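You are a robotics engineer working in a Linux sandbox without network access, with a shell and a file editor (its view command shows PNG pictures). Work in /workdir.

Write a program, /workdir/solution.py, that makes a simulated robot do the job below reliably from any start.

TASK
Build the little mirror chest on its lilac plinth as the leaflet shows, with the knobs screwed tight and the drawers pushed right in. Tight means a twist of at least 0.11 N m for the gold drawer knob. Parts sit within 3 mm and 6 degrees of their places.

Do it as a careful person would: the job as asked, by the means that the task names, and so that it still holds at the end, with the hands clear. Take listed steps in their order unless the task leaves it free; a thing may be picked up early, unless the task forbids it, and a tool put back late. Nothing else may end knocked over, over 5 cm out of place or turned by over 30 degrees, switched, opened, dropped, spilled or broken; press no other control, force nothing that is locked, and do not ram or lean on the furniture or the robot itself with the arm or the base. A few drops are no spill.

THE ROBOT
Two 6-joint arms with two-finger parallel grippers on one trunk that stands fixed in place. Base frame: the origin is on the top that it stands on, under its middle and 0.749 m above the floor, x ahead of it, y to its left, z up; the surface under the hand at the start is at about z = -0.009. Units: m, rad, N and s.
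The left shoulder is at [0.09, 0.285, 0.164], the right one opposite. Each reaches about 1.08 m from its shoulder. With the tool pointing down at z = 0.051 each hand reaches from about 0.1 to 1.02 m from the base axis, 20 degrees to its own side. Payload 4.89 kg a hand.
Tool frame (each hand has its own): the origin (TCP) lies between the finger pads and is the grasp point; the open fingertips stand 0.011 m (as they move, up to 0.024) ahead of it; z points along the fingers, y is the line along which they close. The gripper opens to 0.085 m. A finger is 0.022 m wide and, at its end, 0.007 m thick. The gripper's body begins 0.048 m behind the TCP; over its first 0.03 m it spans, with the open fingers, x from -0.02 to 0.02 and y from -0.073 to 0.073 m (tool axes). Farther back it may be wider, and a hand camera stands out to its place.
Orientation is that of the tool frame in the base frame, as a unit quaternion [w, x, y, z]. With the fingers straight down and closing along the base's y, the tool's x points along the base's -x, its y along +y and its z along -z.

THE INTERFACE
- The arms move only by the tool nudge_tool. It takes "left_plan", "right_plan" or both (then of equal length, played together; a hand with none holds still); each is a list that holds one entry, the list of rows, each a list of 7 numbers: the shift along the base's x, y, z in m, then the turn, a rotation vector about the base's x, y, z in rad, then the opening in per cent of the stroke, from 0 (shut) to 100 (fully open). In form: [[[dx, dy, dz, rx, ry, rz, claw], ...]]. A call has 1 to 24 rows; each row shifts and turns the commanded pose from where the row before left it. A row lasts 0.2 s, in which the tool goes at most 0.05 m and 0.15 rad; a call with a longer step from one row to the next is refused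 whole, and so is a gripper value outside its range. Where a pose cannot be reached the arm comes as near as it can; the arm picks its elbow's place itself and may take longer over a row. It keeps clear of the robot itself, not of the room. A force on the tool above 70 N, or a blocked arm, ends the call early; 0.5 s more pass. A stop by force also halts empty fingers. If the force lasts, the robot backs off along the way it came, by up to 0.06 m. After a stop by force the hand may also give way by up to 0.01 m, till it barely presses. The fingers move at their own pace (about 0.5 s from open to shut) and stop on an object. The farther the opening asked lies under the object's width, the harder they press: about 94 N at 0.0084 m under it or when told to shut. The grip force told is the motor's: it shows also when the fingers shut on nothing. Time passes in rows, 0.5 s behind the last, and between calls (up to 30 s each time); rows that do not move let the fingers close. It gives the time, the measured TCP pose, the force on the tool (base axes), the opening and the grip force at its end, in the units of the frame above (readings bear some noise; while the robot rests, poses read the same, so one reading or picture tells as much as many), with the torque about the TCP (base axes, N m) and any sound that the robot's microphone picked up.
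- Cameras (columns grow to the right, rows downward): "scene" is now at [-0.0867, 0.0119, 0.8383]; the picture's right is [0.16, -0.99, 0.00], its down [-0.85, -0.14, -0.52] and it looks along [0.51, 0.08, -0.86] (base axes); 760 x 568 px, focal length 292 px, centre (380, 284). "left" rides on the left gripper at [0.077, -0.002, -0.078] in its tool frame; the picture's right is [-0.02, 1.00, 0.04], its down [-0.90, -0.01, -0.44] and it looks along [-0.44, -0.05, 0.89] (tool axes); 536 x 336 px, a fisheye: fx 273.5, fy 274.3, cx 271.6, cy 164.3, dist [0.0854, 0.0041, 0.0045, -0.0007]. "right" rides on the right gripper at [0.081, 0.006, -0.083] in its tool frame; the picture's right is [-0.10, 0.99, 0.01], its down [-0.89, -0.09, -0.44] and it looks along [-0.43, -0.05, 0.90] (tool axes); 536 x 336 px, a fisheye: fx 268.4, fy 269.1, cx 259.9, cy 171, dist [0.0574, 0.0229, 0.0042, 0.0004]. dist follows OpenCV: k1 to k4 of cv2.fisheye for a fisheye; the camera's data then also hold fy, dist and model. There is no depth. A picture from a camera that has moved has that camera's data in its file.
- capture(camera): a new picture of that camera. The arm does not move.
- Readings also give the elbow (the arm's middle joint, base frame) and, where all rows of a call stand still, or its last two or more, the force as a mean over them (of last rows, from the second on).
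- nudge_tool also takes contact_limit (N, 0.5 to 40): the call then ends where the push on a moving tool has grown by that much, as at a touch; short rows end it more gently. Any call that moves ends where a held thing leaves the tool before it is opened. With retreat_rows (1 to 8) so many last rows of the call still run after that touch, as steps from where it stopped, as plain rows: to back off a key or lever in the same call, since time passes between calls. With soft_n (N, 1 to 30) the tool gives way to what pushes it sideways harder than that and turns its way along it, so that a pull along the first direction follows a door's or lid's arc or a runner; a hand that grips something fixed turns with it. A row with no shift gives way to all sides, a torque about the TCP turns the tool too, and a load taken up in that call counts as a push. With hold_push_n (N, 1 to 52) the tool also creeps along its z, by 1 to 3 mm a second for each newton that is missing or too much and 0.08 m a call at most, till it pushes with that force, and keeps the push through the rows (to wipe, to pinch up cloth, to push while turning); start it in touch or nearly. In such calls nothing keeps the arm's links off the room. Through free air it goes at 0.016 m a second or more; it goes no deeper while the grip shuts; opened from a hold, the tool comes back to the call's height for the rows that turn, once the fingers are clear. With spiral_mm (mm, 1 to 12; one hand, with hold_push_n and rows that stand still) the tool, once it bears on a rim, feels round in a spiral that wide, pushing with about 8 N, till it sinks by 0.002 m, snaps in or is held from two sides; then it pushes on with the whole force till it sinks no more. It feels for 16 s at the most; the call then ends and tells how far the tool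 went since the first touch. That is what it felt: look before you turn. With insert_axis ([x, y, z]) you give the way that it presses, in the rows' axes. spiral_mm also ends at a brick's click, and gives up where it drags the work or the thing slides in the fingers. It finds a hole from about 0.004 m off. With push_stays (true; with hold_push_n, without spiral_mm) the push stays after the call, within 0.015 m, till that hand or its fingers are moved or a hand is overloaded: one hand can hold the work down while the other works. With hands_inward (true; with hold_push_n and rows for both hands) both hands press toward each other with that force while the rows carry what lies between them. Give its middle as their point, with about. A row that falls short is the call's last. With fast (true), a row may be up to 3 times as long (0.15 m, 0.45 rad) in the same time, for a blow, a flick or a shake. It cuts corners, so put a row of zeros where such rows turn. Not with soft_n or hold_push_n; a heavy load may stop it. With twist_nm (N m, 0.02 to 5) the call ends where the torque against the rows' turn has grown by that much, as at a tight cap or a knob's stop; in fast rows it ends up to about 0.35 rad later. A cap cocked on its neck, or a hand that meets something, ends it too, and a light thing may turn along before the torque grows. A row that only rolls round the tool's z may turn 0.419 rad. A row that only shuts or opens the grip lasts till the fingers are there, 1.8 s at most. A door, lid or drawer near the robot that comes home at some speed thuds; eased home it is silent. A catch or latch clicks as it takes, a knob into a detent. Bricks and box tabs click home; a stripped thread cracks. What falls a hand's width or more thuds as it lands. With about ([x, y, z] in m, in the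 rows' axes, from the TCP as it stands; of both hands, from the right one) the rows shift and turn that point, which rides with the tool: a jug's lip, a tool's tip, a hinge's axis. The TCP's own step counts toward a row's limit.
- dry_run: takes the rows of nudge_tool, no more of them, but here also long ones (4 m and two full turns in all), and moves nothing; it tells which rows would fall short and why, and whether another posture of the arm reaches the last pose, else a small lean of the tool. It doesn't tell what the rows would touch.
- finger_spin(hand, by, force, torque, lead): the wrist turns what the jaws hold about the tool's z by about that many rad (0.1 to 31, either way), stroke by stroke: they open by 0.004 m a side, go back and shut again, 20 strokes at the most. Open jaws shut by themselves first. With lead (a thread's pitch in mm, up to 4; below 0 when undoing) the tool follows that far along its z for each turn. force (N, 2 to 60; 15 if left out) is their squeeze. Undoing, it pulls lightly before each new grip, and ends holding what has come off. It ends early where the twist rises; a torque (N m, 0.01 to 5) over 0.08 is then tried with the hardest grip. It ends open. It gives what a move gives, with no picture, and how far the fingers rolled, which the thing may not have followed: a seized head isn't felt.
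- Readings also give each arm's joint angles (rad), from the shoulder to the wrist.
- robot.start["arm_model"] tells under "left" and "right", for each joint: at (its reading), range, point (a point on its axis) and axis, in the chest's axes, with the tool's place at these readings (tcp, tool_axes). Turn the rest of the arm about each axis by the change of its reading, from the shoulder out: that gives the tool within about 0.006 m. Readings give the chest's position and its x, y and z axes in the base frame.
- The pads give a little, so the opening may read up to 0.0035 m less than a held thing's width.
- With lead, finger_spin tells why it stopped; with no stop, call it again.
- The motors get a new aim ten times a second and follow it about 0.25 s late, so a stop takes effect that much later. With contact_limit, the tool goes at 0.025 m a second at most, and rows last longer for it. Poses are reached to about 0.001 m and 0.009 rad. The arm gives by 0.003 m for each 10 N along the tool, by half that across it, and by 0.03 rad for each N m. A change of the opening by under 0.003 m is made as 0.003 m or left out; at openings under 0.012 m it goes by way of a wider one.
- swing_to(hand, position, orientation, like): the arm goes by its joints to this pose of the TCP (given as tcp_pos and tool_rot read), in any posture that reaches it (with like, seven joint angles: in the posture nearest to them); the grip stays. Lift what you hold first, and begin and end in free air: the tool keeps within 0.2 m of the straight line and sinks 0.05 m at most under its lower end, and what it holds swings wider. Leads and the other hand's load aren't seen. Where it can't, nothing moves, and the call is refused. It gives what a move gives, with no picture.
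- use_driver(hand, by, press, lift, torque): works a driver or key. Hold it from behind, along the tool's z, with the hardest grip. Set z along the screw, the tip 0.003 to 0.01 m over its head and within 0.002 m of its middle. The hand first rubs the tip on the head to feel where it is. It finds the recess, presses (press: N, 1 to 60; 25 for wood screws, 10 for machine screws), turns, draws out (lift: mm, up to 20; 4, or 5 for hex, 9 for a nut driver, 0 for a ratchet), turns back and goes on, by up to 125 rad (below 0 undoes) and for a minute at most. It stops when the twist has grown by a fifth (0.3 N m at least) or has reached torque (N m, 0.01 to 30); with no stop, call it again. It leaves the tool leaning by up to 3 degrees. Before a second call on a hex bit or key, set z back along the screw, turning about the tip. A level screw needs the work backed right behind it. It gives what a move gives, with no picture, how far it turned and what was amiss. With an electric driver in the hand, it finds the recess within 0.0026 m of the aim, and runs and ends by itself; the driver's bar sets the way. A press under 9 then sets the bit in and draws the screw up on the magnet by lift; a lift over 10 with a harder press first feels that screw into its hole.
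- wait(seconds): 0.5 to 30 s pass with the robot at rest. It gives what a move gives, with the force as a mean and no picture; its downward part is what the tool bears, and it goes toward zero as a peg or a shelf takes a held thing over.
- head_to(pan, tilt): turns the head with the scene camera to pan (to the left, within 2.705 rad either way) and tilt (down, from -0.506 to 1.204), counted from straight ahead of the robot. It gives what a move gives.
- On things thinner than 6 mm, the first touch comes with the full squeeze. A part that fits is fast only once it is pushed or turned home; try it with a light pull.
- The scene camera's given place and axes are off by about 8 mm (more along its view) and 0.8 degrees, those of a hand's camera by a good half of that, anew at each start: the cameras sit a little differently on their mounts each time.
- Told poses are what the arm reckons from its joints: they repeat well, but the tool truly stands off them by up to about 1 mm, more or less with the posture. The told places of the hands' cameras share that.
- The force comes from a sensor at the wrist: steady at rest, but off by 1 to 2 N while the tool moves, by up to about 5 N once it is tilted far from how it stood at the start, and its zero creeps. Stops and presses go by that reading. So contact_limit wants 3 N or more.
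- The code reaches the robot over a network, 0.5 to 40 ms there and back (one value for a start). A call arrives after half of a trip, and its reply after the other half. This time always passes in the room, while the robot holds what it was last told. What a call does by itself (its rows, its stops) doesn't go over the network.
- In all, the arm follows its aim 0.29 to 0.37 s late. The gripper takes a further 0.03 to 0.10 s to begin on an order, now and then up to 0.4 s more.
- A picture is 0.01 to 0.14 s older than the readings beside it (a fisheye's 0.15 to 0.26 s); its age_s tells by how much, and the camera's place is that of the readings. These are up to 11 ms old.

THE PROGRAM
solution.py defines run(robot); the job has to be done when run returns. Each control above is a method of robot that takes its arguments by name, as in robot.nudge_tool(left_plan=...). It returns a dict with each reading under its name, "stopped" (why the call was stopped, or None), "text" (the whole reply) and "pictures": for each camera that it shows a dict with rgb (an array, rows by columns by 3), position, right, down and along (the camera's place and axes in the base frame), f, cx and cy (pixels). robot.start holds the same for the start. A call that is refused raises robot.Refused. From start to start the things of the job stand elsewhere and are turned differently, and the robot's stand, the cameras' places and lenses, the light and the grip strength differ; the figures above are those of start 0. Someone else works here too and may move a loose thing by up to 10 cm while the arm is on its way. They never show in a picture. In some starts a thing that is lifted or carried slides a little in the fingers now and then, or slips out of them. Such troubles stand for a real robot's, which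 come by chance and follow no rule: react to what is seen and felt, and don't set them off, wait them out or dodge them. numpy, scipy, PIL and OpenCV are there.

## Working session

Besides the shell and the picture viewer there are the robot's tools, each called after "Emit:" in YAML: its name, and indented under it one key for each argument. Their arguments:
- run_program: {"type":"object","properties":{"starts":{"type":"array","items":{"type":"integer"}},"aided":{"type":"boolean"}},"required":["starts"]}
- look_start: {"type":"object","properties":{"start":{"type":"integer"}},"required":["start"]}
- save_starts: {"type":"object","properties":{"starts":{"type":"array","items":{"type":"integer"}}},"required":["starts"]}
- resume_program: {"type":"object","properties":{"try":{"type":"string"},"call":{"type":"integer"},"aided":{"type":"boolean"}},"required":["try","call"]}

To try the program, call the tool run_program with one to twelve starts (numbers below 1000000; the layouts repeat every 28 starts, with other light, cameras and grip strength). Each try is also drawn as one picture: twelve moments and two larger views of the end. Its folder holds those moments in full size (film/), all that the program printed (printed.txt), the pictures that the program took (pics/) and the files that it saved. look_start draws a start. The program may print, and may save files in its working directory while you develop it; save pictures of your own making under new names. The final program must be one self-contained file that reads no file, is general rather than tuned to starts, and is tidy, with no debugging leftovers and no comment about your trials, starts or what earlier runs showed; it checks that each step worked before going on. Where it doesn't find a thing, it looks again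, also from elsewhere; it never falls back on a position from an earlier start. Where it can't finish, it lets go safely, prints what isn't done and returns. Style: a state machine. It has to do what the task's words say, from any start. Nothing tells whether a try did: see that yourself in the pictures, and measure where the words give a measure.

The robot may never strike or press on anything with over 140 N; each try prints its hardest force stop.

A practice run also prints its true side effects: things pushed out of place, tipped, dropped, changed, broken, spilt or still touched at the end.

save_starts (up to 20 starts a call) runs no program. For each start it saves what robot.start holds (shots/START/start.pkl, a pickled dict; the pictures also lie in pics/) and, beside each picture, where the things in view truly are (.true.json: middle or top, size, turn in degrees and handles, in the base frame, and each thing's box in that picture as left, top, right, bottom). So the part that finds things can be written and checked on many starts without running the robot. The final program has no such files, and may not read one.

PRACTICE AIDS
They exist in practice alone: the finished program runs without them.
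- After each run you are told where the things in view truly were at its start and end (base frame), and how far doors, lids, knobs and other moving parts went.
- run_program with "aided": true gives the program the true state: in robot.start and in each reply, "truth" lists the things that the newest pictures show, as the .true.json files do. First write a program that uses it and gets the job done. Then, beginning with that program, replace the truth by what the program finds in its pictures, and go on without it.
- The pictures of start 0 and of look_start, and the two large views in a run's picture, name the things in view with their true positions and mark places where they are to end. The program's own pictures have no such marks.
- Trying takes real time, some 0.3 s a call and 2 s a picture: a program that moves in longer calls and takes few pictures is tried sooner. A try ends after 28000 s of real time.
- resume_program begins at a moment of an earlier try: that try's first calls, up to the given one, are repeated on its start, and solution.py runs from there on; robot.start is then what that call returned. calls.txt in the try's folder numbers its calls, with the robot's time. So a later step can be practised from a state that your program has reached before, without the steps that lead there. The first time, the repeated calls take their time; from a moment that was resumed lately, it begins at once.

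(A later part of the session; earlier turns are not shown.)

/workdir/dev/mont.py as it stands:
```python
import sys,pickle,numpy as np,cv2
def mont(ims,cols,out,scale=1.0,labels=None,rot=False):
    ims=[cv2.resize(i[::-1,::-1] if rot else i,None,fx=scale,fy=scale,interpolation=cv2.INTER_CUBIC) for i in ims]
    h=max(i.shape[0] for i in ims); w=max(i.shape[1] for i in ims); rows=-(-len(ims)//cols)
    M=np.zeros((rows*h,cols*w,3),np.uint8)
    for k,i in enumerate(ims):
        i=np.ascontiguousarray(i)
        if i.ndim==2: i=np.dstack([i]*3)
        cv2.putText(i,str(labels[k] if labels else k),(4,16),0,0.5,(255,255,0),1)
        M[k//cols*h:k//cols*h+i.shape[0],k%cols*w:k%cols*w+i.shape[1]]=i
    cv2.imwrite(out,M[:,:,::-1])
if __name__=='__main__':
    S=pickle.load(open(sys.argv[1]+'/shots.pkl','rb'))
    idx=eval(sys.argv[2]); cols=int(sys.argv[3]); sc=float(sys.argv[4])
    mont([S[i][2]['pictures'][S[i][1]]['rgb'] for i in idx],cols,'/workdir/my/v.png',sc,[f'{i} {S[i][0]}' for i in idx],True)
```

```bash
cd /workdir; cat src/i_lookout.py src/k_builder.py
```

```text
# ------------------------------------------------------------------ looking

class Lookout:
    """Moves the cameras about and keeps the model of the desk and the chest up to date."""

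    REGION = np.array([[-0.06, -0.52], [0.74, 0.62]])
    STATIONS = np.array([(0.25, -0.37, 0), (0.44, -0.41, 0), (0.6, -0.32, 0), (0.42, -0.16, 0), (0.29, -0.02, 0), (0.13, -0.13, 0)])
    # distance, roll, tilt, lean, right, down
    CALIBRATION = ((0.24, -145, 0, 0, 0, 5), (0.24, -85, 30, 180, -20, 10), (0.24, -15, 35, -90, 0, 0),
                   (0.22, -15, 40, 180, 0, 15), (0.24, 30, 35, 90, 10, 15), (0.21, 65, 0, 0, -15, 15),
                   (0.24, 120, 0, 0, 0, 0))

    def __init__(self, link, desk):
        self.link, self.desk, self.eyes = link, desk, Eyes(link, desk.arms)
        self.chest, self.gaps = None, []

    @property
    def loose(self):
        """The parts that are neither in the chest nor in a hand."""
        taken = self.chest.things + [arm.load for arm in self.desk.arms]
        return [thing for thing in self.desk.things if isinstance(thing, Part) and thing not in taken]

    def missing(self, kind):
        return len(self.chest.named(kind.name)) - sum(thing.shape is kind.shape for thing in self.desk.things)

    def forget(self, thing):
        """Drop a thing that is not where it was, and note where to look for it."""
        note("forget", getattr(getattr(thing, "kind", 0), "name", "rack"), mm(thing.middle, 0))  #!
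        self.desk.things.remove(thing)
        self.gaps.append(thing.middle * [1, 1, 0])
        for place in self.chest.places:
            if place.part is thing:
                place.part = None

    # ---- taking pictures

    def safe(self, arm, tools, hands=(None,)):
        """Those of the poses that are clear, also of these other hands, once raised above unknown things."""
        load = arm.load and arm.load.placed(arm.hold)
        tools = np.array([self.desk.lifted(tool, 0.012, arm.width, load) for tool in tools])
        for hand in hands:
            tools = tools[self.desk.clearance(arm, tools, arm.width if load else arm.STROKE, load, hand) > 0.015]
        return tools

    def viewpoints(self, arm, point, offset, hands=(None,)):
        """The safe poses in which the hand's camera looks at the point from that offset, easiest first."""
        tools = facing(point + offset, heading(np.arange(8) * np.pi / 4), -offset) @ inverse(self.eyes.mounts[arm])
        strain = norm(arm.linkage.solve(tools)[0] - arm.joints) + 3 * tools[:, 2, 2]
        return self.safe(arm, tools[np.argsort(strain)], hands)

    def look_between_fingers(self, arm):
        if not arm.load and arm.opening < arm.STROKE:
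            arm.grip(arm.STROKE)
        return self.eyes.look(arm.side)

    def look_from(self, arm, tools):
        """A view from the first of the poses that the arm can get to, or None."""
        for tool in tools[:3]:
            if self.desk.reach(arm, tool):
                return self.look_between_fingers(arm)
        return None

    def look_at(self, point, offset, arm=None):
        """A view of the point from about that offset, by the given arm if it can, else by the other."""
        arm = arm or min(self.desk.arms, key=lambda arm: norm(point - arm.linkage.base) + bool(arm.load))
        for slant, arm in itertools.product((1, 0.5, 0), (arm, self.desk.other(arm))):
            view = self.look_from(arm, self.viewpoints(arm, point, norm(offset) * unit(offset * [slant, slant, 1])))
            if view:
                return view
        return None

    def look_down(self, point, height, arm=None):
        """A view of a point on the desk, from above or, near the desk's borders, from farther in."""
        point = np.r_[point[:2], self.desk.height]
        inward = np.r_[(0.28, 0) - point[:2], 0]
        for pull in (0.15, 0.5):
            view = self.look_at(point + pull * inward / 2, EZ * height + pull * inward / 2, arm)
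            if view:
                return [view]
        return []

    def look_about(self, point):
        """Views of a point on the desk from above and from all sides."""
        sides = heading(np.arange(4) * np.pi / 2 + self.desk.chance.uniform(0, np.pi))
        views = (self.look_at(np.r_[point[:2], self.desk.height], 0.3 * unit(EZ + 0.6 * side)) for side in (0, *sides))
        return list(filter(None, views))

    def look_round(self, point, sides):
        """Views of a point of the chest from above its front, from each of the sides (-1 to 1)."""
        offsets = [self.chest.plinth.pose[:3, :3] @ unit([0.7 * side, -0.8, 0.9]) * 0.22 for side in sides]
        arm = min(self.desk.arms, key=lambda arm: norm(arm.aim[:3, 3] - point))
        return [view for view in (self.look_at(point, offset, arm) for offset in offsets) if view]

    # ---- the first look round

    def find_plinth(self):
        """Find the room and the plinth, and calibrate the cameras on the plinth."""
        desk = self.desk
        self.link.call("head_to", pan=desk.chance.uniform(-0.08, 0.08), tilt=1.05)
        scene = self.eyes.look("scene")
        desk.set_room(*find_room(scene, desk.height))
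        lids = likely_spots([scene], PLINTH.high[:2], desk.height + 0.01, self.REGION)[:2]
        hints = sorted((lid[:3, 3] for _, lid in lids), key=lambda hint: norm(hint - (0.27, 0.05, 0)))
        for hint in [*hints, *self.STATIONS[::-1], *self.STATIONS * [1, -1, 1]]:
            views, region = self.look_down(hint, 0.3), hint[:2] + np.array([[-0.13], [0.13]])
            found = [pair for scale in (0.92, 0.97, 1.02) if views
                     for pair in sightings([Thing(PLINTH, pose(), scale)], views, desk, region, 1, slack(5, 4, 10, 1))]
            score, plinth = max(found, key=lambda pair: pair[0], default=(0, None))
            note("plinth?", mm(hint, 0), [round(pair[0], 2) for pair in found])  #!
            if score > 0.58:
                plinth.pose = levelled(plinth.pose, desk.height)
                self.calibrate_on(plinth, [scene])
                desk.things, desk.height = [plinth], plinth.pose[2, 3]
                desk.set_room(*find_room(scene, desk.height))
                self.chest = Chest(plinth)
                return
        raise Trouble("the plinth was not found")

    def calibrate_on(self, plinth, views):
        for arm in sorted(self.desk.arms, key=lambda arm: norm(arm.aim[:3, 3] - plinth.middle)):
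            for distance, roll, tilt, *rest in self.CALIBRATION:
                tools = [self.eyes.aiming(arm, plinth.middle, distance, roll, tilt * part, *rest)
                         for part in (1, 0.7, 0.4, 0)]
                views += filter(None, [self.look_from(arm, self.safe(arm, tools))])
        errors = calibrate(plinth, views)
        note("cal", r1(errors, 2), round(plinth.scale, 4), mm(plinth.pose[:3, 3]))  #!
        if len(views) < 6 or (errors > 0.5).sum() > 1:
            raise Trouble("the views of the plinth do not agree")

    # ---- searching

    def search(self):
        """Look where things went missing, then all over the desk, till the kit is complete."""
        shift = self.desk.chance.uniform(-0.04, 0.04, 3) * (len(self.desk.things) > 1)
        rounds = [[(gap + aside, 0.3, None) for gap in self.gaps[:3] for aside in (0.06 * EY, -0.06 * EY)],
                  [(station * arm.linkage.mirror + shift, 0.34, arm) for arm in self.desk.arms for station in self.STATIONS]]
        views, self.gaps = [], []
        for stations in filter(None, rounds):
            for station in stations:
                views += self.look_down(*station)
            self.find_chest(views)
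            self.notice_gaps(views)
            self.find_racks(views)
            for kind in filter(self.missing, KINDS.values()):
                self.find_parts(kind, views)
            self.gaps = []
            if not any(self.missing(kind) for kind in KINDS.values()):
                return

    def find_chest(self, views):
        """Find the chest anew if it is not where it was."""
        chest, top = self.chest, self.chest.named("top")[0].part
        things = sorted(chest.things, key=lambda thing: thing is not top)
        near = best_views(things[0], views, self.desk.things)
        if seen_share(things[0], near[0], ()) < 0.7 or self.track_chest(near) > 0.5:
            return
        models = [thing.placed(inverse(chest.plinth.pose) @ thing.pose) for thing in things]
        for found in sightings(models, views, self.desk.among([]), self.REGION, 3):
            if share(edge_support(found, best_views(found[0], views, ()), ())) > 0.58:
                move_all(things, found[0].pose @ inverse(things[0].pose))
                note("chest found anew", mm(chest.plinth.middle, 0))  #!
                return

    def notice_gaps(self, views):
        """Forget the loose things that the views should show well, but don't."""
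        for thing in self.loose + [thing for thing in self.desk.things if thing.shape in RACKS]:
            near = [view for view in views
                    if norm(view.eye - thing.middle) < 0.4 and seen_share(thing, view, self.desk.things) > 0.8]
            if near and all(likeness(thing, [view], self.desk.things) < 0.35 for view in near):
                others, trial = self.desk.without(thing).things, thing.placed(thing.pose)
                near = best_views(trial, near, others, 1)
                fit([trial], near, others, slack(3, 3, 1))
                note(" doubt", likeness(trial, near, others))  #!
                if likeness(trial, near, others) < 0.3:
                    self.forget(thing)

    def find_racks(self, views):
        desk = self.desk
        for shape in RACKS:
            rack, *parts = full_rack(shape, self.chest.scale)
            known = [thing for thing in desk.things if thing.shape is shape]
            if not known:
                found = sightings([rack, *(part for part in parts if self.missing(part.kind))], views, desk, self.REGION, 3)
                note("racks", [(round(score, 2), mm(thing.middle[:2], 0)) for score, thing in found])  #!
                known = [thing for score, thing in found[:1] if score > 0.48]
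                desk.things += known
            expected = [part.placed(rack.pose @ part.pose) for rack in known for part in parts]
            expected = [part for part in expected if self.missing(part.kind) and not overlaps(part, self.loose, -2 * MM)]
            for part in expected:
                score = pin_down([part], views, desk.things + expected, slack(2, 16 if part.shape is POST else 1))
                note(" in rack", part.kind.name, score)  #!
                if self.missing(part.kind) and score > 0.45:
                    desk.things.append(part)

    def find_parts(self, kind, views):
        """Find parts that stand upright on the desk; a doubtful one is looked at from near by."""
        desk = self.desk
        found = sightings([Part(kind, pose(), self.chest.scale)], views, desk, self.REGION, 3 * self.missing(kind) + 1)
        note("found", kind.name, [(round(score, 2), mm(part.middle[:2], 0)) for score, part in found if score > 0.25])  #!
        for score, part in found:
            if score < 0.3 or not self.missing(kind) or overlaps(part, desk.things, 3 * MM):
                continue
            if score < 0.55:
                score = pin_down([part], views + self.look_down(part.middle, 0.2), desk.things)
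                note(" close", score)  #!
            if score > 0.45:
                desk.things.append(part)

    # ---- keeping track

    def track_chest(self, views, but=None):
        """Fit the chest as a whole; tells the share of its edges that was seen."""
        plinth, things = self.chest.plinth, self.chest.things
        move_all(things, levelled(plinth.pose, self.desk.height) @ inverse(plinth.pose))
        start, fitted = plinth.pose, [thing for thing in things if thing is not but]
        seen = locate(fitted, views, self.desk.things, [slack(1.5, 0.7), slack(7, 3.5), slack(20, 9)])
        if seen < 0.45:
            move_all(fitted, start @ inverse(plinth.pose))
        move_all(set(things) - set(fitted), plinth.pose @ inverse(start))
        note("  chest", seen, rel(start, plinth.pose))  #!
        return seen

    def see_chest(self, views, but=None):
        if self.track_chest(views, but) < 0.45:
            self.gaps.append(self.chest.plinth.middle)
            raise Trouble("the chest is not where it was")

    def see_part(self, part, views, *slacks):
        """Fit a part by itself; one that is not there is forgotten."""
        start = part.pose
        locate([part], views, self.desk.things, slacks)
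        support = edge_support([part], views, self.desk.things)
        note("  part", part.kind.name, share(support), len(support), likeness(part, views, self.desk.things), rel(start, part.pose))  #!
        if len(support) < 20:
            part.pose = start
        elif likeness(part, views, self.desk.things) < 0.35:
            self.forget(part)
            raise Trouble(f"the {part.kind.name} is not where it was")

    def look_across(self, arm, point, way):
        """The other hand's view of the arm's load near that point, along the line on which the fingers close.

        That hand keeps clear of the way (poses) that the arm is to go.
        The arms reckon a little differently, so the view is shifted to agree about the chest.
        """
        other, chest, across = self.desk.other(arm), self.chest, unit(arm.tool[:3, 1] * [1, 1, 0])
        across = across * np.copysign(1, across @ (other.linkage.base - point))
        offsets = [0.26 * unit(turned(turn * DEG * EZ)[:3, :3] @ across * side + rise * EZ)
                   for turn, rise in ((0, 0.8), (30, 0.8), (-30, 0.8), (40, 1.3), (-40, 1.3)) for side in (1, -1)]
        hands = [hand_at(tool, arm.width + RELEASE_GAP) for tool in (arm.tool, *way)]
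        for tool in (tool for offset in offsets for tool in self.viewpoints(other, point, offset, hands)[:1]):
            if self.desk.withdraw(other, tool):
                view, start = self.look_between_fingers(other), chest.plinth.pose
                self.see_chest([view])
                back = start @ inverse(chest.plinth.pose)
                move_all(chest.things, back)
                view.told = back @ view.told
                return [view]
        return []

    def see_load(self, arm, views):
        """Find how the part sits in the fingers."""
        arm.load.pose = arm.tool @ arm.hold
        slacks = [np.r_[np.array([shift, 0.6, shift]) * MM, np.array([0.7, turn, 0.7]) * DEG]
                  for shift, turn in ((1.5, 1.5), (6, 6), (12, 18))]
        start = arm.hold  #!
        seen = locate([arm.load], views, self.chest.things, slacks, arm.tool @ pose(EZ * 0.01),
                      enough=0.9 if len(views) > 1 else 0.7)
        note("  load", seen, len(views), rel(pose(), inverse(arm.tool) @ arm.load.pose @ inverse(start)))  #!
        if seen < 0.42:
            raise Trouble(f"the {arm.load.kind.name} has shifted too far in the fingers")
        arm.hold = inverse(arm.tool) @ arm.load.pose
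        for view in views:
            view.held = {arm.load: copy.copy(arm.load)}

    def is_seated(self, place, views):
        """Whether a placed part is in its seat (a drawer may stand out of it); None if the views don't show it."""
        self.see_chest(views, but=place.part)
        part, model = place.part, self.chest.model(place)
        if len(edge_support([part], views, self.desk.things)) < 20:
            return None
        if place.host:
            part.pose = model.pose @ pose(EZ * self.chest.standing_out(place.host))
        seen = locate([part], views, self.desk.things, [slack(1.5, 1, 1.5, 0.7), slack(5, 3, 7, 3)])
        misses = (part.to_world(part.kind.tips) - model.to_world(part.kind.tips)) @ model.pose[:3, :3]
        note("  seated?", part.kind.name, len(views), seen, mm(norm(misses[:, :2]).max()), mm(misses[:, 2].max()), rel(model.pose, part.pose))  #!
        deep = bool(place.host) or misses[:, 2].max() < (0.04 if part.kind.name == "drawer" else 2.4 * MM)
        seated = bool(seen > 0.3 and norm(misses[:, :2]).max() < 4 * MM and deep)
        if seated:
            part.pose = model.pose @ pose(EZ * misses[:, 2].mean() * (part.kind.name == "drawer"))
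        return seated


# ------------------------------------------------------------------ the state machine

class State(enum.Enum):
    SURVEY = "find the room and the plinth, and calibrate the cameras"
    SEARCH = "find the parts that are not accounted for"
    CHOOSE = "plan what to do next"
    FETCH = "take the planned part"
    DELIVER = "fit it, or set it down, drag the plinth or push a drawer"
    CHECK = "see that the part sits in its place"
    INSPECT = "look the finished chest over"
    RECOVER = "get the hands clear after a step has failed"
    GIVE_UP = "let go safely"
    FINISH = "park the arms and report"


class Builder:
    """Each state has a method of its name, which does the work and tells the next state."""

    MOST_SETBACKS, MOST_JOBS, MOST_PUSHES, FAIR_COST = 8, 20, 5, 9
    FITTINGS = {"drawer": Sliding, "knob": Screwing}

    def __init__(self, robot):
        self.link = Link(robot)
        self.desk = Desk([Arm(self.link, side) for side in SIDES])
        self.lookout = Lookout(self.link, self.desk)
        self.site, self.job, self.failed, self.moved = None, None, [], []
        self.searches = self.setbacks = self.jobs = self.record = 0

    @property
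    def chest(self):
        return self.lookout.chest

    def run(self, state=State.SURVEY):
        while state:
            checkpoint(self, state.name)  #!
            try:
                state = getattr(self, state.name.lower())()
            except Trouble as trouble:
                print(f"{state.name}: {trouble}")
                note("TROUBLE", trouble)  #!
                self.setbacks += 1
                state = State.RECOVER if self.setbacks <= self.MOST_SETBACKS else State.GIVE_UP

    def survey(self):
        for arm in self.desk.arms:
            parking = self.desk.parkings[arm][0]
            if not self.desk.reach(arm, parking):
                arm.follow(arm.linkage.sweep(arm.aim, parking))
        self.lookout.find_plinth()
        return State.SEARCH

    def search(self):
        self.searches += 1
        self.lookout.search()
        if not self.chest.named("top")[0].part:
            self.site = Site(self.desk, self.chest)
        missing = [name for name, kind in KINDS.items() if self.lookout.missing(kind)]
        if missing:
            raise Trouble("not found: " + ", ".join(missing))
        return State.CHOOSE

    def choose(self):
        chest, lookout = self.chest, self.lookout
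        wanted = KINDS.values() if self.searches < 2 else [place.kind for place in chest.open[:1]]
        if lookout.gaps or not self.site or any(lookout.missing(kind) for kind in wanted):
            return State.SEARCH
        self.jobs += 1
        if self.jobs > self.MOST_JOBS:
            return State.GIVE_UP
        if self.job and self.job.arm.load:
            return State.DELIVER
        if self.site.reached or chest.named("top")[0].part:
            self.site.pose = chest.plinth.pose
        self.job = self.closing() or self.clearing() or self.shifting() or self.fitting()
        if not self.job:
            return State.INSPECT
        note("plan", type(self.job).__name__, self.job.part.kind.name, self.job.arm.side, self.job.plan.cost, "tilt", self.job.plan.grip.tilt / DEG)  #!
        return State.DELIVER if isinstance(self.job, (Pushing, Dragging)) else State.FETCH

    def closing(self):
        """The job of pushing in a drawer that stands out, if there is one."""
        for place in self.chest.named("drawer"):
            if place.part and self.chest.standing_out(place) > 1.2 * MM and place.pushes < self.MOST_PUSHES:
                plan = cheapest(drawer_pushes(self.desk, self.chest, place))
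                return Pushing(self.lookout, plan) if plan else self.setting_aside(self.site.in_front())
        return None

    def clearing(self):
        """The job of moving a part that would be in the chest's way, if there is one."""
        return None if self.chest.places[1].part else self.setting_aside(self.site.in_the_way())

    def shifting(self):
        """The job of dragging the plinth to its site, once the long wall is in to hold it by."""
        site = self.site
        plan = self.chest.places[0].part and not site.reached and not site.in_the_path() and site.drag()
        return Dragging(self.lookout, plan) if plan else None

    def fitting(self):
        """The job of fitting the leaflet's next part or, failing that, of making room for it."""
        if not self.chest.open:
            return None
        kind = self.chest.open[0].kind
        parts = [part for part in self.lookout.loose if part.kind is kind]
        takes = [take for part in parts for take in self.takes(part)]
        plans = (cheapest(put_in(self.desk, self.chest, take, place) for take in takes)
                 for place in self.chest.open if place.kind is kind)
        plan = next(filter(None, plans), None)
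        if not plan or plan.cost > self.FAIR_COST:
            near = [other for other in self.site.movable if any(overlaps(other, [part], -0.08) for part in parts)]
            room = cheapest(Site.puts(self.desk, self.chest, self.chest.open[0]))
            ahead = [] if room and room.cost < self.FAIR_COST / 2 else self.site.in_front()
            job = self.setting_aside(ahead + parts + near + self.site.in_front() * (not plan))
            if job:
                return job
        if not plan:
            self.moved = []
            raise Trouble(f"there is no way to fit the {kind.name}")
        return self.FITTINGS.get(kind.name, Seating)(self.lookout, plan)

    def takes(self, part):
        """The ways to take a part; those that are like a plan that has failed cost more."""
        return [plan._replace(cost=plan.cost + sum(1 + (plan.grip is old.grip) + 2 * (plan.part is old.part)
                                                   for old in self.failed if plan.arm is old.arm))
                for plan in picks(self.desk, part)]

    def setting_aside(self, parts):
        """The job of moving the first of these parts that can be moved and has not just been."""
        parts = [part for part in dict.fromkeys(parts) if part in self.site.movable and part not in self.moved]
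        plans = (self.site.set_aside(part, self.takes(part)) for part in parts)
        return next((Handling(self.lookout, plan) for plan in plans if plan), None)

    def fetch(self):
        return State.DELIVER if self.job.take() else State.CHOOSE

    def deliver(self):
        self.job.deliver()
        self.moved.append(self.job.part)
        return State.CHECK if self.job.place else State.CHOOSE

    def check(self):
        place, lookout = self.job.place, self.lookout
        views = [self.job.look()]
        if place.kind.name in ("top", "knob") or not lookout.is_seated(place, views):
            views += lookout.look_round(place.part.middle, (-1, 1))
            if place.host:
                lookout.is_seated(place.host, views)
            if lookout.is_seated(place, views) is False:
                place.part = None
                raise Trouble(f"the {place.kind.name} does not sit in its place")
        if len(self.chest.things) > self.record:
            self.record, self.setbacks, self.jobs, self.failed, self.moved = len(self.chest.things), 0, 0, [], []
        return State.CHOOSE

    def inspect(self):
        chest = self.chest
        views = self.lookout.look_round(chest.plinth.at(0, -10, 90)[:3, 3], (-1, 0, 1))
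        for place in chest.places:
            if self.lookout.is_seated(place, views) is False:
                place.fault = "does not sit in its place"
        if self.closing():
            return State.CHOOSE
        for place in chest.named("drawer"):
            if chest.standing_out(place) > 2.5 * MM:
                place.fault = "is not pushed right in"
        return State.FINISH

    def recover(self):
        if self.job:
            self.failed.append(self.job.plan)
            self.job.break_off()
            if self.job.arm.load and self.setbacks % 2 == 0:
                self.job.put_back()
            if not self.job.arm.load:
                self.job = None
        return State.CHOOSE if self.chest else State.SURVEY

    def give_up(self):
        with contextlib.suppress(Trouble):
            if self.job:
                self.job.break_off()
            if self.job and self.job.arm.load:
                self.job.put_back()
        return State.FINISH

    def finish(self):
        for arm in self.desk.arms:
            with contextlib.suppress(Trouble):
                self.desk.travel(arm, self.desk.parkings[arm][0])
        places = self.chest.places if self.chest else Chest(None).places
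        faults = [f"a {place.kind.name} {place.fault if place.part else 'is not fitted'}"
                  for place in places if place.fault or not place.part]
        print("Not done: " + "; ".join(faults) + "." if faults else "The chest is built.")


def run(robot):
    Builder(robot).run()
```

```bash
cd /workdir; cat src/j_skills.py
```

```text
# ------------------------------------------------------------------ handling the parts

class Handling:
    """Carries out a plan: takes a part, and sets it down again."""

    def __init__(self, lookout, plan):
        self.lookout, self.desk, self.chest = lookout, lookout.desk, lookout.chest
        self.plan, self.arm, self.part, self.place = plan, plan.arm, plan.part, plan.place
        self.span = plan.grip.width * plan.part.scale

    def look(self):
        return self.lookout.eyes.look(self.arm.side)

    def hover(self):
        """Bring the open hand before the part; gives the view from there."""
        plan, arm = self.plan, self.arm
        self.desk.make_way(arm, backed([plan.pick, plan.goal @ inverse(plan.hold)], (0, HOVER)))
        arm.opening = self.span + PICK_GAP
        self.desk.travel(arm, plan.pick @ pose(-EZ * HOVER))
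        return self.look()

    def pinch(self, tool):
        arm = self.arm
        arm.settle(tool @ pose(-EZ * HOVER * 0.7))
        if arm.glide(tool, 0.12, contact_limit=8):
            raise Trouble(f"the fingers met something on their way to the {self.part.kind.name}")
        arm.settle(tool)
        arm.grip(0)
        note("  grip", mm(arm.width), mm(self.span), r1(arm.force))  #!
        if not -4 * MM < arm.width - self.span < 2 * MM:
            raise Trouble(f"the {self.part.kind.name} is not between the fingers")

    def take(self):
        """Lift the part; tells False if it has moved, so that the plan is out of date."""
        plan, arm, part = self.plan, self.arm, self.part
        part.pose = plan.pick @ plan.hold
        self.lookout.see_part(part, [self.hover()], slack(3, 3, 1, 0.7), slack(14, 14, 1, 0.7))
        distance, angle = apart(plan.pick, part.pose @ inverse(plan.hold))
        if distance > 6 * MM or angle > 10 * DEG:
            return False
        self.plan = plan._replace(pick=part.pose @ inverse(plan.hold))
        self.pinch(self.plan.pick)
        arm.load, arm.hold, arm.span = part, plan.hold, arm.width
        arm.follow(arm.line(arm.aim, pose(EZ * 0.02) @ arm.aim, 0.2))
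        return True

    def let_go(self):
        self.arm.load = None
        self.arm.grip(self.span + RELEASE_GAP)
        self.arm.back_off()

    def set_down(self, goal):
        arm = self.arm
        self.desk.travel(arm, pose(EZ * 0.04) @ goal @ inverse(arm.hold))
        arm.settle(pose(EZ * 0.02) @ goal @ inverse(arm.hold))
        arm.glide(pose(-EZ * 0.03) @ arm.aim, 0.045, contact_limit=4)
        note("  set down", rel(goal, self.part.pose))  #!
        self.part.pose = goal
        self.let_go()
        self.lookout.see_part(self.part, [self.look()], slack(3, 3, 1, 0.7), slack(14, 14, 1, 0.7))

    def deliver(self):
        self.set_down(self.plan.goal)

    def put_back(self):
        self.set_down(self.plan.pick @ self.plan.hold)

    def break_off(self):
        """Get the hand clear after a step has failed."""
        if self.arm.lost_load:
            self.lookout.forget(self.arm.load)
            self.arm.load = None
        if not self.arm.load and self.desk.clearance(self.arm, self.arm.tool, self.arm.width)[0] < 0.02:
            self.arm.grip(max(self.arm.opening, self.arm.width + RELEASE_GAP))
            self.arm.back_off()


class Dragging(Handling):
    """Slides the plinth across the desk by its long wall."""

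    def deliver(self):
        chest, arm, tool = self.chest, self.arm, inverse(self.plan.hold)
        self.lookout.see_chest([self.hover()])
        self.pinch(chest.plinth.pose @ tool)
        stopped = arm.play(arm.line(chest.plinth.pose, self.plan.goal, 0.3) @ tool, contact_limit=15)
        move_all(chest.things, arm.tool @ inverse(chest.plinth.pose @ tool))
        self.let_go()
        self.lookout.see_chest([self.look()])
        if stopped:
            raise Trouble("the plinth did not slide freely")


class Pushing(Handling):
    """Pushes a drawer home. Once it is there, the whole chest slides on a little."""

    def tool_at(self, out):
        return self.chest.goal(self.place) @ pose(EZ * out) @ inverse(self.plan.hold)

    def deliver(self):
        arm, out = self.arm, self.chest.standing_out(self.place)
        self.desk.make_way(arm, [self.tool_at(0), self.tool_at(0.05)])
        arm.opening = self.plan.grip.width
        self.desk.travel(arm, self.tool_at(out + 0.025))
        self.lookout.see_chest([self.look()], but=self.place.part)
        arm.settle(self.tool_at(out + 6 * MM))
        arm.glide(self.tool_at(-2.5 * MM), 0.06, contact_limit=12)
        arm.glide(self.tool_at(8 * MM))
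        self.place.part.pose = self.chest.goal(self.place)
        self.place.pushes += 1
        arm.back_off()


class Fitting(Handling):
    """Fits a part into its place, and tries again a little to the side if it does not go in."""

    OFFSETS = np.array([(0, 0), (0, 0.8), (0, -0.8), (0.9, 0), (-0.9, 0), (1.7, 0.4), (-1.7, -0.4)]) * MM

    def __init__(self, lookout, plan):
        super().__init__(lookout, plan)
        self.depth = self.part.kind.depth * self.part.scale
        self.lead, self.views = 4 * MM + self.depth / 10, []

    @property
    def goal(self):
        return self.chest.goal(self.place)

    @property
    def left(self):
        """How far the part still has to go."""
        return (inverse(self.goal) @ self.part.pose)[2, 3]

    def tool_at(self, out, up=0.0):
        return self.goal @ pose((0, up, out)) @ inverse(self.arm.hold)

    def measure(self, across=True):
        """See where the chest stands, and how the part sits in the fingers, if asked also from the side."""
        lookout, view = self.lookout, self.look()
        self.views.append(view)
        lookout.see_chest(self.views)
        way = [self.tool_at(self.depth), *backed(self.tool_at(self.part.kind.short), (0, 0.07))[0]]
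        side = lookout.look_across(self.arm, apply(self.goal, EZ * (self.depth + 0.02)), way) if across else []
        lookout.see_load(self.arm, [view, *side])

    def size_up(self, tools, across=True):
        """Measure from each of the poses, and see how the parts sit that are to take this one."""
        self.views = []
        for tool in tools[:-1]:
            if self.desk.reach(self.arm, tool):
                self.measure(across=False)
        self.desk.travel(self.arm, tools[-1])
        self.measure(across)
        for host in self.chest.mouths(self.place)[1]:
            if host is not self.chest.plinth:
                start = host.pose  #!
                fit([host], self.views, self.desk.things, slack(0.7, 0.7, 0.3))
                note("  host", rel(start, host.pose))  #!

    def line_up(self, offset):
        """Bring the part's tips before the mouths of its seat, as near as the motors' resolution allows."""
        arm, part, axes = self.arm, self.part, self.goal[:3, :3]
        targets = self.chest.mouths(self.place)[0] + axes @ [*offset, self.lead]
        for _ in range(4):
            points, exact = part.to_world(part.kind.tips), step_between(part.pose, self.goal)[3:]
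            turns = (np.round(exact / Arm.RESOLUTION[3:]) + list(itertools.product((-1, 0, 1), repeat=3))) * Arm.RESOLUTION[3:]
            misses = targets - apply(turned(turns, arm.tool[:3, 3]), points)
            shifts = np.round(misses.mean(1) / Arm.RESOLUTION[:3]) * Arm.RESOLUTION[:3]
            errors = np.abs((misses - shifts[:, None]) @ axes * [1, 1, 0.25]).max((1, 2))
            k = np.argmin(errors + 0.008 * norm(turns - exact))
            if np.abs((targets - points) @ axes * [1, 1, 0.25]).max() < max(0.3 * MM, errors[k] + 0.1 * MM):
                break
            arm.nudge(np.r_[shifts[k], turns[k]])
        note("  lined up", _, mm(offset), mm((part.to_world(part.kind.tips) - targets)[[0, -1]] @ axes))  #!

    def push(self, out, limit):
        """Move the part straight on till it is that far out of its place, or bears on something."""
        self.arm.rest()
        self.arm.glide(pose(self.goal[:3, 2] * (out - self.left)) @ self.arm.aim, 0.045, contact_limit=limit)
        note("  pushed", rel(self.goal, self.part.pose), r1(self.arm.force))  #!

    def draw_out(self):
        self.arm.settle(pose(self.goal[:3, 2] * max(0.0, self.depth + self.lead - self.left)) @ self.arm.aim)

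    def deliver(self):
        self.approach()
        for offset in self.OFFSETS:
            if self.attempt(offset):
                return self.finish()
            self.draw_out()
            self.views = []
        raise Trouble(f"the {self.part.kind.name} does not go into its place")

    def finish(self):
        self.place.part = self.part
        self.let_go()

    def break_off(self):
        super().break_off()
        if self.arm.load and apart(self.goal @ pose(EZ * self.left), self.part.pose)[0] < 0.01:
            self.draw_out()


class Seating(Fitting):
    """Lowers a part into its slots or onto its pegs."""

    @property
    def entered(self):
        return self.left < max(0.4 * self.depth, self.depth - 8 * MM)

    def approach(self):
        asides = (0.09, -0.09, 0) if self.part.kind.name == "top" else (0,)
        self.size_up([self.tool_at(self.depth + 0.05) @ pose(EY * aside) for aside in asides])
        self.arm.settle(self.tool_at(self.depth + 0.03))
        if self.arm.glide(self.tool_at(self.depth + self.lead + MM), 0.12, contact_limit=5):
            raise Trouble(f"the {self.part.kind.name} met something above its place")

    def attempt(self, offset):
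        self.measure()
        self.line_up(offset)
        self.push(-2 * MM, 5)
        if not self.entered:
            self.push(-3 * MM, 9)
        firm = not any(host.shape is POST for host in self.chest.mouths(self.place)[1])
        if firm and not self.entered:
            self.arm.play([self.arm.aim] * 3, hold_push_n=15, spiral_mm=3)
            note("  spiral", rel(self.goal, self.part.pose), r1(self.arm.force))  #!
            self.push(-2 * MM, 5)
        if self.entered and self.left > 1.5 * MM:
            self.push(-2 * MM, 8)
        return self.entered

    def finish(self):
        super().finish()
        self.part.pose = self.goal


class Sliding(Fitting):
    """Slides a drawer into its bay, as far as the fingers can follow."""

    FLOAT = 2 * MM

    def approach(self):
        self.size_up([self.tool_at(self.depth + 0.02, 0.04)])
        self.arm.settle(self.tool_at(self.depth + 0.015, self.FLOAT))

    def attempt(self, offset):
        """The chest is light: a drawer that misses pushes it along, which only a look can tell."""
        self.measure()
        self.line_up(1.5 * offset[::-1] + (0, self.FLOAT))
        self.push(self.depth - 12 * MM, 4)
        self.lookout.see_chest([self.look()])
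        if self.left > self.depth - 6 * MM:
            return False
        self.push(self.part.kind.short, 5)
        return self.left < self.depth - 0.03

    def finish(self):
        left = self.left
        super().finish()
        self.part.pose = self.goal @ pose(EZ * left)


class Screwing(Fitting):
    """Screws a knob onto its drawer while the other hand holds the chest down.

    The hand is too bulky to lie along the stud, so it slants and swings round it, stroke by stroke.
    """

    SNUG, TIGHT, FIRM, MOST_TWIST = 0.11, 0.22, 0.35, 0.6
    LONG_THREAD, MOST_TURN = 48, 70

    def __init__(self, lookout, plan):
        super().__init__(lookout, plan)
        self.helper, self.strokes, self.stud = self.desk.other(self.arm), None, None

    def swing(self, start, end, out):
        """The tool's way between two points of the stroke (0 to 1), with the knob that far out."""
        shares = np.linspace(start, end, 2 + int(abs(end - start) * self.strokes.swing / 0.12))
        return swung(self.stud, self.arm.hold, self.strokes.first + shares * self.strokes.swing, out)

    def tool_in_stroke(self, where, out):
        return self.swing(where, where, out)[0]

    def wrench(self):
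        """The force and the torque on the tool, in the stud's frame."""
        arm = self.arm
        torque = arm.reading("moment") + np.cross(arm.tool[:3, 3] - self.stud[:3, 3], arm.force)
        return (np.array([arm.force, torque]) @ self.stud[:3, :3]).ravel()

    def feel(self, axis, steps, force):
        """Creep against an axis of the stud till that force is felt; tells whether it was."""
        self.arm.rest()
        idle = self.wrench()
        for _ in range(steps):
            self.arm.play([pose(-self.stud[:3, axis] * MM) @ self.arm.aim] * 3)
            note("   feel", axis, rel(self.stud, self.arm.tool @ self.arm.hold)[:3], r1(self.wrench() - idle)[:3])  #!
            if (self.wrench() - idle)[axis] > force:
                return True
        return False

    def plan_strokes(self):
        self.stud = self.goal
        self.strokes = strokes(self.desk.without(self.part), self.chest, self.arm, self.goal, self.arm.hold)
        note("  strokes", r1(np.array(self.strokes[:3]) / DEG))  #!
        if self.strokes.swing < 15 * DEG:
            raise Trouble("there is no room to turn the knob")

    def approach(self):
        helper = self.helper
        self.size_up([self.tool_at(0.045)], across=False)
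        self.plan_strokes()
        helper.opening = 0.0
        self.desk.travel(helper, pose(EZ * 0.03) @ self.strokes.pressing)
        helper.settle(pose(EZ * 4 * MM) @ self.strokes.pressing)
        idle, helper.busy = helper.force, True
        helper.play([helper.aim] * 10, hold_push_n=28, push_stays=True)
        note("  pressing", r1(helper.force - idle), rel(self.strokes.pressing, helper.tool))  #!
        if (helper.force - idle)[2] < 15:
            raise Trouble("the chest could not be held down")
        self.size_up([self.tool_in_stroke(0.5, KNOB_STANDOFF)], across=False)
        self.arm.follow(self.swing(0.5, 1, KNOB_STANDOFF))

    def attempt(self, offset):
        """Start the thread. If it has caught, the drawer follows a pull and then bears the knob."""
        arm, mouth = self.arm, self.chest.mouths(self.place)[0][0]
        self.stud = self.goal @ pose(np.r_[apply(inverse(self.goal), mouth)[:2] + 1.3 * offset, 0])
        arm.follow(self.swing(1, 0, 0.016))
        arm.settle(self.tool_in_stroke(0, self.depth + 2 * MM))
        self.feel(2, 12, 5)
        out = (inverse(self.stud) @ arm.aim @ arm.hold)[2, 3]
        touch = (inverse(self.stud) @ self.part.pose)[2, 3] + 0.5 * MM
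        arm.follow(self.swing(0, 1, out))
        self.stud = self.stud @ pose(EZ * (touch - KNOB_OUT))
        arm.glide(self.tool_in_stroke(1, self.depth + 3 * MM), 0.1)
        caught = self.feel(1, 4, 2.5)
        arm.glide(self.tool_in_stroke(1, self.depth + 3 * MM))
        return caught

    @property
    def progress(self):
        """Where in the stroke the tool stands."""
        x, y = (inverse(self.stud) @ self.arm.aim @ self.arm.hold)[:2, 0]
        return (np.arctan2(-y, x) - self.strokes.first) / self.strokes.swing

    def regrip(self, opening):
        self.arm.arrive(self.swing(self.progress, 0, KNOB_OUT))
        self.arm.grip(opening)

    def release(self):
        """Open the fingers; tells the twist that the knob bore till then."""
        loaded = self.wrench()
        self.arm.grip(self.arm.span + RELEASE_GAP)
        note("   stroke", r1(self.progress, 2), r1(loaded - self.wrench(), 2))  #!
        return (loaded - self.wrench())[5]

    def stroke(self):
        """Turn the knob on with a light grip, which slips before the thread can suffer."""
        self.regrip(self.arm.span - 3.5 * MM)
        path = [*self.swing(0, 1, KNOB_OUT)[1:], *self.swing(1, 1, KNOB_OUT)]
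        stopped = self.arm.play(path, twist_nm=self.MOST_TWIST)
        return max(self.release(), self.SNUG * stopped)

    def tighten(self):
        """Turn the knob on with a full grip, in small steps, till it resists firmly."""
        self.regrip(0)
        self.arm.rest()
        idle = self.wrench()
        for angle in np.arange(2, 24, 2) * DEG:
            self.arm.play([self.tool_in_stroke(angle / self.strokes.swing, KNOB_OUT)] * 3)
            note("   tighten", r1(self.wrench() - idle, 2))  #!
            if (self.wrench() - idle)[5] > self.FIRM:
                break
        return self.release()

    def finish(self):
        arm, place = self.arm, self.place
        arm.glide(self.tool_in_stroke(1, KNOB_OUT), 0.1)
        place.part, place.fault, arm.load, self.part.pose = self.part, "is not tight", None, self.goal
        arm.grip(arm.span + RELEASE_GAP)
        for turn in np.arange(0, self.MOST_TURN, self.strokes.swing):
            if (self.stroke() >= self.SNUG or turn > self.LONG_THREAD) and self.tighten() > self.TIGHT:
                place.fault = None
                break
        self.break_off()

    def break_off(self):
        super().break_off()
        if self.helper.busy:
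            self.helper.busy = False
            self.helper.back_off()
```

```bash
cd /workdir; cat dev/hooks.py dev/build.py dev/fakes.sh dev/ed.py; wc -l dev/fake.py dev/load.py dev/bench2.py dev/e5.py
```

```text
# ---- development hooks
import pickle,time,io,base64,zlib,traceback,os
np.set_printoptions(suppress=True,linewidth=220,legacy="1.25")
_G=globals(); _S=dict(calls=0,n=0,link=None)
def _names(): return {**{k:v for k,v in _G.items() if isinstance(v,(type,Shape))and not k.startswith('_') and k!='Rotation'},**{'kind '+k:v for k,v in KINDS.items()}}
def _dump(b):
    ids={id(v):k for k,v in _names().items()}; ids[id(b.link.robot)]='robot'; f=io.BytesIO()
    class P(pickle.Pickler):
        def persistent_id(s,o): return ids.get(id(o)) or ('none' if isinstance(o,View) else None)
    r=b.link.readings; b.link.readings={k:v for k,v in r.items() if k not in('pictures',)}
    P(f).dump(b); b.link.readings=r; return zlib.compress(f.getvalue())
def _load(data,robot):
    N={**_names(),'robot':robot,'none':None}
    class U(pickle.Unpickler):
        def persistent_load(s,k): return N[k]
    return U(io.BytesIO(zlib.decompress(data))).load()
def mm(v,d=1): return np.round(np.asarray(v,float)*1000,d).tolist()
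def r1(v,d=1): return np.round(np.asarray(v,float),d).tolist()
def rel(a,b):
    s=step_between(pose(),inverse(a)@b); return mm(s[:3])+r1(s[3:]/DEG)
def note(*a):
    with open('log.txt','a') as f: print('%5.0f #%d'%(_S['link'].readings['time'] if _S['link'] else 0,_S['calls']),*[round(float(x),2) if isinstance(x,(float,np.floating)) else x for x in a],file=f)
def said(r): return ' | '.join(l for l in r.get('text','').split('\n') if l.strip() and not l.startswith(('time','left_','right_','chest','head','left joints','right joints','taken')))
_call=Link.call
def _counted(self,control,**k):
    _S['link']=self; _S['calls']+=1; r=_call(self,control,**k); t=said(r)
    if t: note('   said:',t.replace('the force on the tool changed by as much as was asked','TOUCH').replace("; the commanded pose now lies on the row's line, as far along as the tool got",'')[:300])
    return r
Link.call=_counted
_look=Eyes.look
def _kept(self,name):
    v=_look(self,name); os.makedirs('.',exist_ok=True); v.number=_S['calls']
    with open('shots.pkl','ab') as f:
        P=dict(v.picture); P['rgb']=cv2.imencode('.png',np.asarray(P['rgb']))[1]
        pickle.dump((v.number,name,{**{k:x for k,x in self.link.readings.items() if k not in('pictures','arm_model','text')},'pictures':{name:P}},_dump(_S['b']) if 'b' in _S else None),f)
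    return v
Eyes.look=_kept
def checkpoint(b,state):
    _S.update(b=b,state=state); note('==',state)
    with open('states.pkl','ab') as f: pickle.dump((_S['calls'],state,_dump(b)),f)
def restore(robot):
    calls,state,data=pickle.loads(base64.b64decode(RESUME)); b=_load(data,robot); _S.update(calls=calls,b=b,link=b.link); b.link.readings.update(robot.start); return b,state
TRUE={'short':'short wall','long':'long wall','chest top':'top','floral':'drawer','post':'post','pane':'pane','rail':'rail','knob':'knob'}
def true_pose(t): return pose([*t['centre'][:2],t['foot_top_z'][0]])@turned(EZ*t['yaw']*DEG)
def why(d,arm,T,width,**k):
    q,m=arm.linkage.solve(T[None]); c=d.clearance(arm,T,width,**k)[0]
    if m[0]<=0: return 'reach %s'%r1(q[0],2)
    gaps,things,beside=Desk.last; names=['desk','desk-wrist']+[n+x for n in [['pole','plateL','plateR','corner','leaflet'][d.fixtures.index(t)] if t in d.fixtures else 'hand2' if t is beside else getattr(getattr(t,'kind',0),'name','rack/plinth') for t in things] for x in('','-arm')]+['hand-self','hand-other','arm-other','wrist-self']
    i=int(np.argmin([g.min() for g in gaps])); return '%s[%d] %.0f'%(names[i],gaps[i].argmin(),c*1000) if c<.03 else 'ok'
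def no_way(d,arm,goal):
    w=max(arm.width,arm.opening); load=arm.load and arm.load.placed(arm.hold); o=d.other(arm)
    for n,T in(('from',arm.aim),('to',goal)):
        note('no way',arm.side,n,mm(T[:3,3],0),r1(T[:3,2]),[why(d,arm,d.lifted(T,h,w,load),w,load=load) for h in(-1,.012,.06,.135)],'| beside',why(d,arm,T,w,load=load,beside=o.hand),len(d.refuges(arm,T)))
    note('no way: other can go',[d.route(o,p,arm.hand) is not None for p in d.refuges(arm,[goal,arm.aim])[:4]],o.busy)
"""python3 dev/build.py final | EXP.py [RUN CALL|STATE_INDEX]"""
import sys,glob,pickle,base64,re
src=''.join(open(f).read() for f in sorted(glob.glob('/workdir/src/*.py')))
def records(path):
    with open(path,'rb') as f:
        while True:
            try: yield pickle.load(f)
            except EOFError: return
if __name__=='__main__':
    if sys.argv[1]=='final': src=''.join(l for l in src.splitlines(True) if not l.rstrip().endswith('#!'))
    else:
        src+=open('/workdir/dev/hooks.py').read()+'\nRESUME=None\n'
        if len(sys.argv)>2:
            S=[s for s in records(glob.glob(f'/workdir/runs/{sys.argv[2]}/states.pkl')[0]) if s[0]==int(sys.argv[3])][-1 if len(sys.argv)<5 else int(sys.argv[4])]; print('resume',S[:2])
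            src+='RESUME=%r\n'%base64.b64encode(pickle.dumps(S))
        src+=''.join(open('/workdir/dev/'+f).read() for f in sys.argv[1].split(',') if f!='dev')
        if len(sys.argv)>2 and sys.argv[1]=='dev': src+='def run(robot):\n    b,state=restore(robot); b.run(State[state])\n'
    compile(src,'solution.py','exec'); open('/workdir/solution.py','w').write(src)
#!/bin/bash
# run the stand-in on several starts, two at a time
cd /workdir; python3 dev/build.py dev
echo "$@" | tr ' ' '\n' | xargs -P2 -I{} sh -c 'python3 dev/fake.py {} > /tmp/f{}.txt 2>&1'
for s in "$@"; do echo "$(tail -1 /tmp/f$s.txt) | $(grep -h ' plan ' runs/fake$s/log.txt | awk '$4=="Handling"{printf "%s ",$5} $4=="Dragging"{printf "DRAG "}') | $(head -n -1 /tmp/f$s.txt | uniq -c | cut -c7-62 | tr '\n' ';')"; done
import re
def sub(f,a,b,n=1):
    p='/workdir/'+(f if '/' in f else 'src/'+f); s=open(p).read(); assert s.count(a)>=1 and (n is None or s.count(a)==n),(f,a,s.count(a)); open(p,'w').write(s.replace(a,b))
  57 dev/fake.py
  24 dev/load.py
  18 dev/bench2.py
  21 dev/e5.py
 120 total
```

```bash
cd /workdir; cat dev/fake.py; cat dev/load.py
```

```text
"""Kinematic stand-in for the robot: python3 dev/fake.py START..."""
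import os; os.environ['OMP_NUM_THREADS']='1'
import pickle,json,sys,glob,runpy,os,numpy as np
from scipy.spatial.transform import Rotation
def truth_of(s):
    T=[]
    for f in sorted(glob.glob(f'/workdir/shots/{s}/pics/*.true.json'))[::-1]:
        for t in json.load(open(f))['things']:
            if not any(t['name']==u['name'] and t['centre']==u['centre'] for u in T): T.append(t)
    return T
class Fake:
    class Refused(Exception): pass
    def __init__(s,start,G):
        s.start=pickle.load(open(f'/workdir/shots/{start}/start.pkl','rb')); s.start['truth']=truth_of(start); s.r=dict(s.start); s.G=G; s.calls=0; s.pics=0
        s.L={h:G['Linkage'](s.start['arm_model'][h],s.start['chest position']) for h in('left','right')}
    def out(s): s.calls+=1; return {k:v for k,v in s.r.items() if k not in('pictures','arm_model')}
    def nudge_tool(s,**k):
        for h in s.L:
            for row in k.get(h+'_plan',[[]])[0]:
                assert len(k[h+'_plan'][0])<=24 and np.linalg.norm(row[:3])<=.05 and np.linalg.norm(row[3:6])<=.15,row
                s.r[h+'_tcp_pos']=np.array(s.r[h+'_tcp_pos'])+row[:3]; R=Rotation.from_rotvec(row[3:6])*Rotation.from_quat(np.roll(s.r[h+'_tool_rot'],-1)); s.r[h+'_tool_rot']=np.roll(R.as_quat(),1)
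                q,m=s.L[h].solve(s.G['pose'](s.r[h+'_tcp_pos'],R.as_matrix())[None]); q=np.insert(q[0],2,0)
                assert m[0]>-.05 and np.abs(q-s.r[h+'_joint angles']).max()<.8,(m,q)
                s.r[h+'_joint angles']=q; s.r[h+'_grip_width']=max(row[6]*.000853,min(s.floor(h),s.r[h+'_grip_width'])); s.r[h+'_wrist_force']=[0,0,k.get('hold_push_n',0)]; s.r['time']+=.2
        s.r['time']+=.5; return s.out()
    def wait(s,seconds): s.r['time']+=seconds; return s.out()
    def head_to(s,**k): return s.out()
    def capture(s,camera): s.pics+=1; return dict(pictures={camera:s.start['pictures'][camera]},stopped=None)
def stubs(G,f,start):
    from types import SimpleNamespace as N
    g=N(**G); T=truth_of(start); t=[t for t in T if 'plinth' in t['name']][0]; sc=t['size'][0]/.21
    things=[g.Thing(g.PLINTH,g.true_pose(t),sc)]+[g.Part(g.KINDS[n],g.true_pose(t),sc) for t in T for k,n in g.TRUE.items() if k in t['name']]
    by={p.kind.name:p for p in things[1:]}; lw=by['long wall']; side=np.sign(lw.to_own(by['short wall'].middle)[1]); W,P=g.RACKS
    things+=[g.Thing(W,lw.at(0,side*54.7,-5)@g.turned(g.EZ*np.pi*(side<0)),sc),g.Thing(P,by['pane'].at(0,0,-5),sc)]
    rng=np.random.default_rng(int(start))
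    while sum(t.shape is g.KNOB for t in things)<3:
        k=g.Part(g.KINDS['knob'],g.pose((rng.uniform(.2,.42),rng.uniform(-.3,0),things[0].pose[2,3])),sc)
        if not g.overlaps(k,things,-.035): things.append(k)
    def sightings(models,views,desk,*a):
        for t in things:
            if t.shape is models[0].shape and not g.overlaps(t,[o for o in desk.things if o.shape is t.shape],0): yield [t.placed(t.pose)]
    G.update(sightings=sightings,fit=lambda *a,**k:np.ones(50),edge_support=lambda *a:np.ones(50),colour_share=lambda *a:1.,calibrate=lambda p,v:setattr(p,'pose',things[0].pose) or np.zeros(len(v)),likely_spots=lambda *a:[things[0].pose],best_views=lambda t,v,*a:v[:1],seen_share=lambda *a:1.)
    room=G['find_room']; e=g.Eyes(g.Link(f),[g.Arm(g.Link(f),s) for s in g.SIDES]); v=e.view('scene'); G['find_room']=lambda view,h:room(v,h)
    def floor(h):
        j=G['_S']['b'].job
        return j.span if j and j.arm.side==h and G['_S'].get('state') in('FETCH','DELIVER','RECOVER') else 0
    f.floor=floor; n=[0]
    def wrench(s): n[0]+=1; return np.r_[0,n[0]*2.,n[0]*2.,0,0,.3*(s.arm.opening<s.arm.span)]
    g.Screwing.wrench=wrench; g.Eyes.look=G['_look']
if __name__=='__main__':
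    import time,traceback
    for st in sys.argv[1:]:
        d=f'/workdir/runs/fake{st}'; os.system(f'rm -rf {d}; mkdir -p {d}'); os.chdir(d); G={}; exec(compile(open('/workdir/solution.py').read(),'/workdir/solution.py','exec'),G); t0=time.time()
        f=Fake(st,G)
        try: stubs(G,f,st); G['run'](f)
        except Exception: print(traceback.format_exc(-3))
        print('start',st,'t',round(f.r['time']),'calls',f.calls,'pics',f.pics,'cpu',round(time.time()-t0))
"""exec solution.py (dev build) and give access to saved states/shots"""
import os,sys; os.environ['OMP_NUM_THREADS']='1'; sys.path.insert(0,'/workdir/dev'); os.chdir('/workdir')
import glob
from build import records
from mont import mont
from fake import Fake,truth_of
exec(compile(''.join(open(f).read() for f in sorted(glob.glob('/workdir/src/*.py'))+['/workdir/dev/hooks.py']+[f'/workdir/dev/{x}' for x in os.environ.get('EXTRA','').split(',') if x]),'sol','exec'))
note=lambda *a:print(*[round(float(x),2) if isinstance(x,(float,np.floating)) else x for x in a])
unpack=_load
def rundir(run): return glob.glob(f'/workdir/runs/{run}')[0]
def state(run,calls): return _load([s for s in records(rundir(run)+'/states.pkl') if s[0]<=calls][-1][2],None)
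def shots(run): return {r[0]:r for r in records(rundir(run)+'/shots.pkl')}
def view_of(rec,after=None):
    """the view, and the builder as it was when the picture was taken (or at record `after`)"""
    n,name,r,data=rec; b=_load((after or rec)[3],None); P=dict(r['pictures'][name]); P['rgb']=cv2.imdecode(P['rgb'],1); b.link.readings.update(r,pictures={name:P})
    v=b.lookout.eyes.view(name); v.number=n; return v,b
def draw(view,things,others=(),k=2,box=None):
    x0,y0,w,h=box or (0,0,*view.image.shape[1::-1]); im=cv2.resize(np.asarray(view.picture['rgb'])[y0:y0+h,x0:x0+w],None,fx=k,fy=k,interpolation=cv2.INTER_CUBIC)
    for t in things:
        for u in view.edges(t,list(dict.fromkeys([*things,*others])),1).pixels-[x0,y0]: cv2.circle(im,tuple(int(x) for x in np.round(((u+.5)*k-.5)*8)),6,(0,255,0),-1,cv2.LINE_AA,3)
    return im
if __name__=='__main__':
    S=shots(sys.argv[1]); idx=eval(sys.argv[2])
    mont([cv2.imdecode(S[i][2]['pictures'][S[i][1]]['rgb'],1) for i in idx],int(sys.argv[3]),'my/v.png',float(sys.argv[4]),list(idx),True)
```

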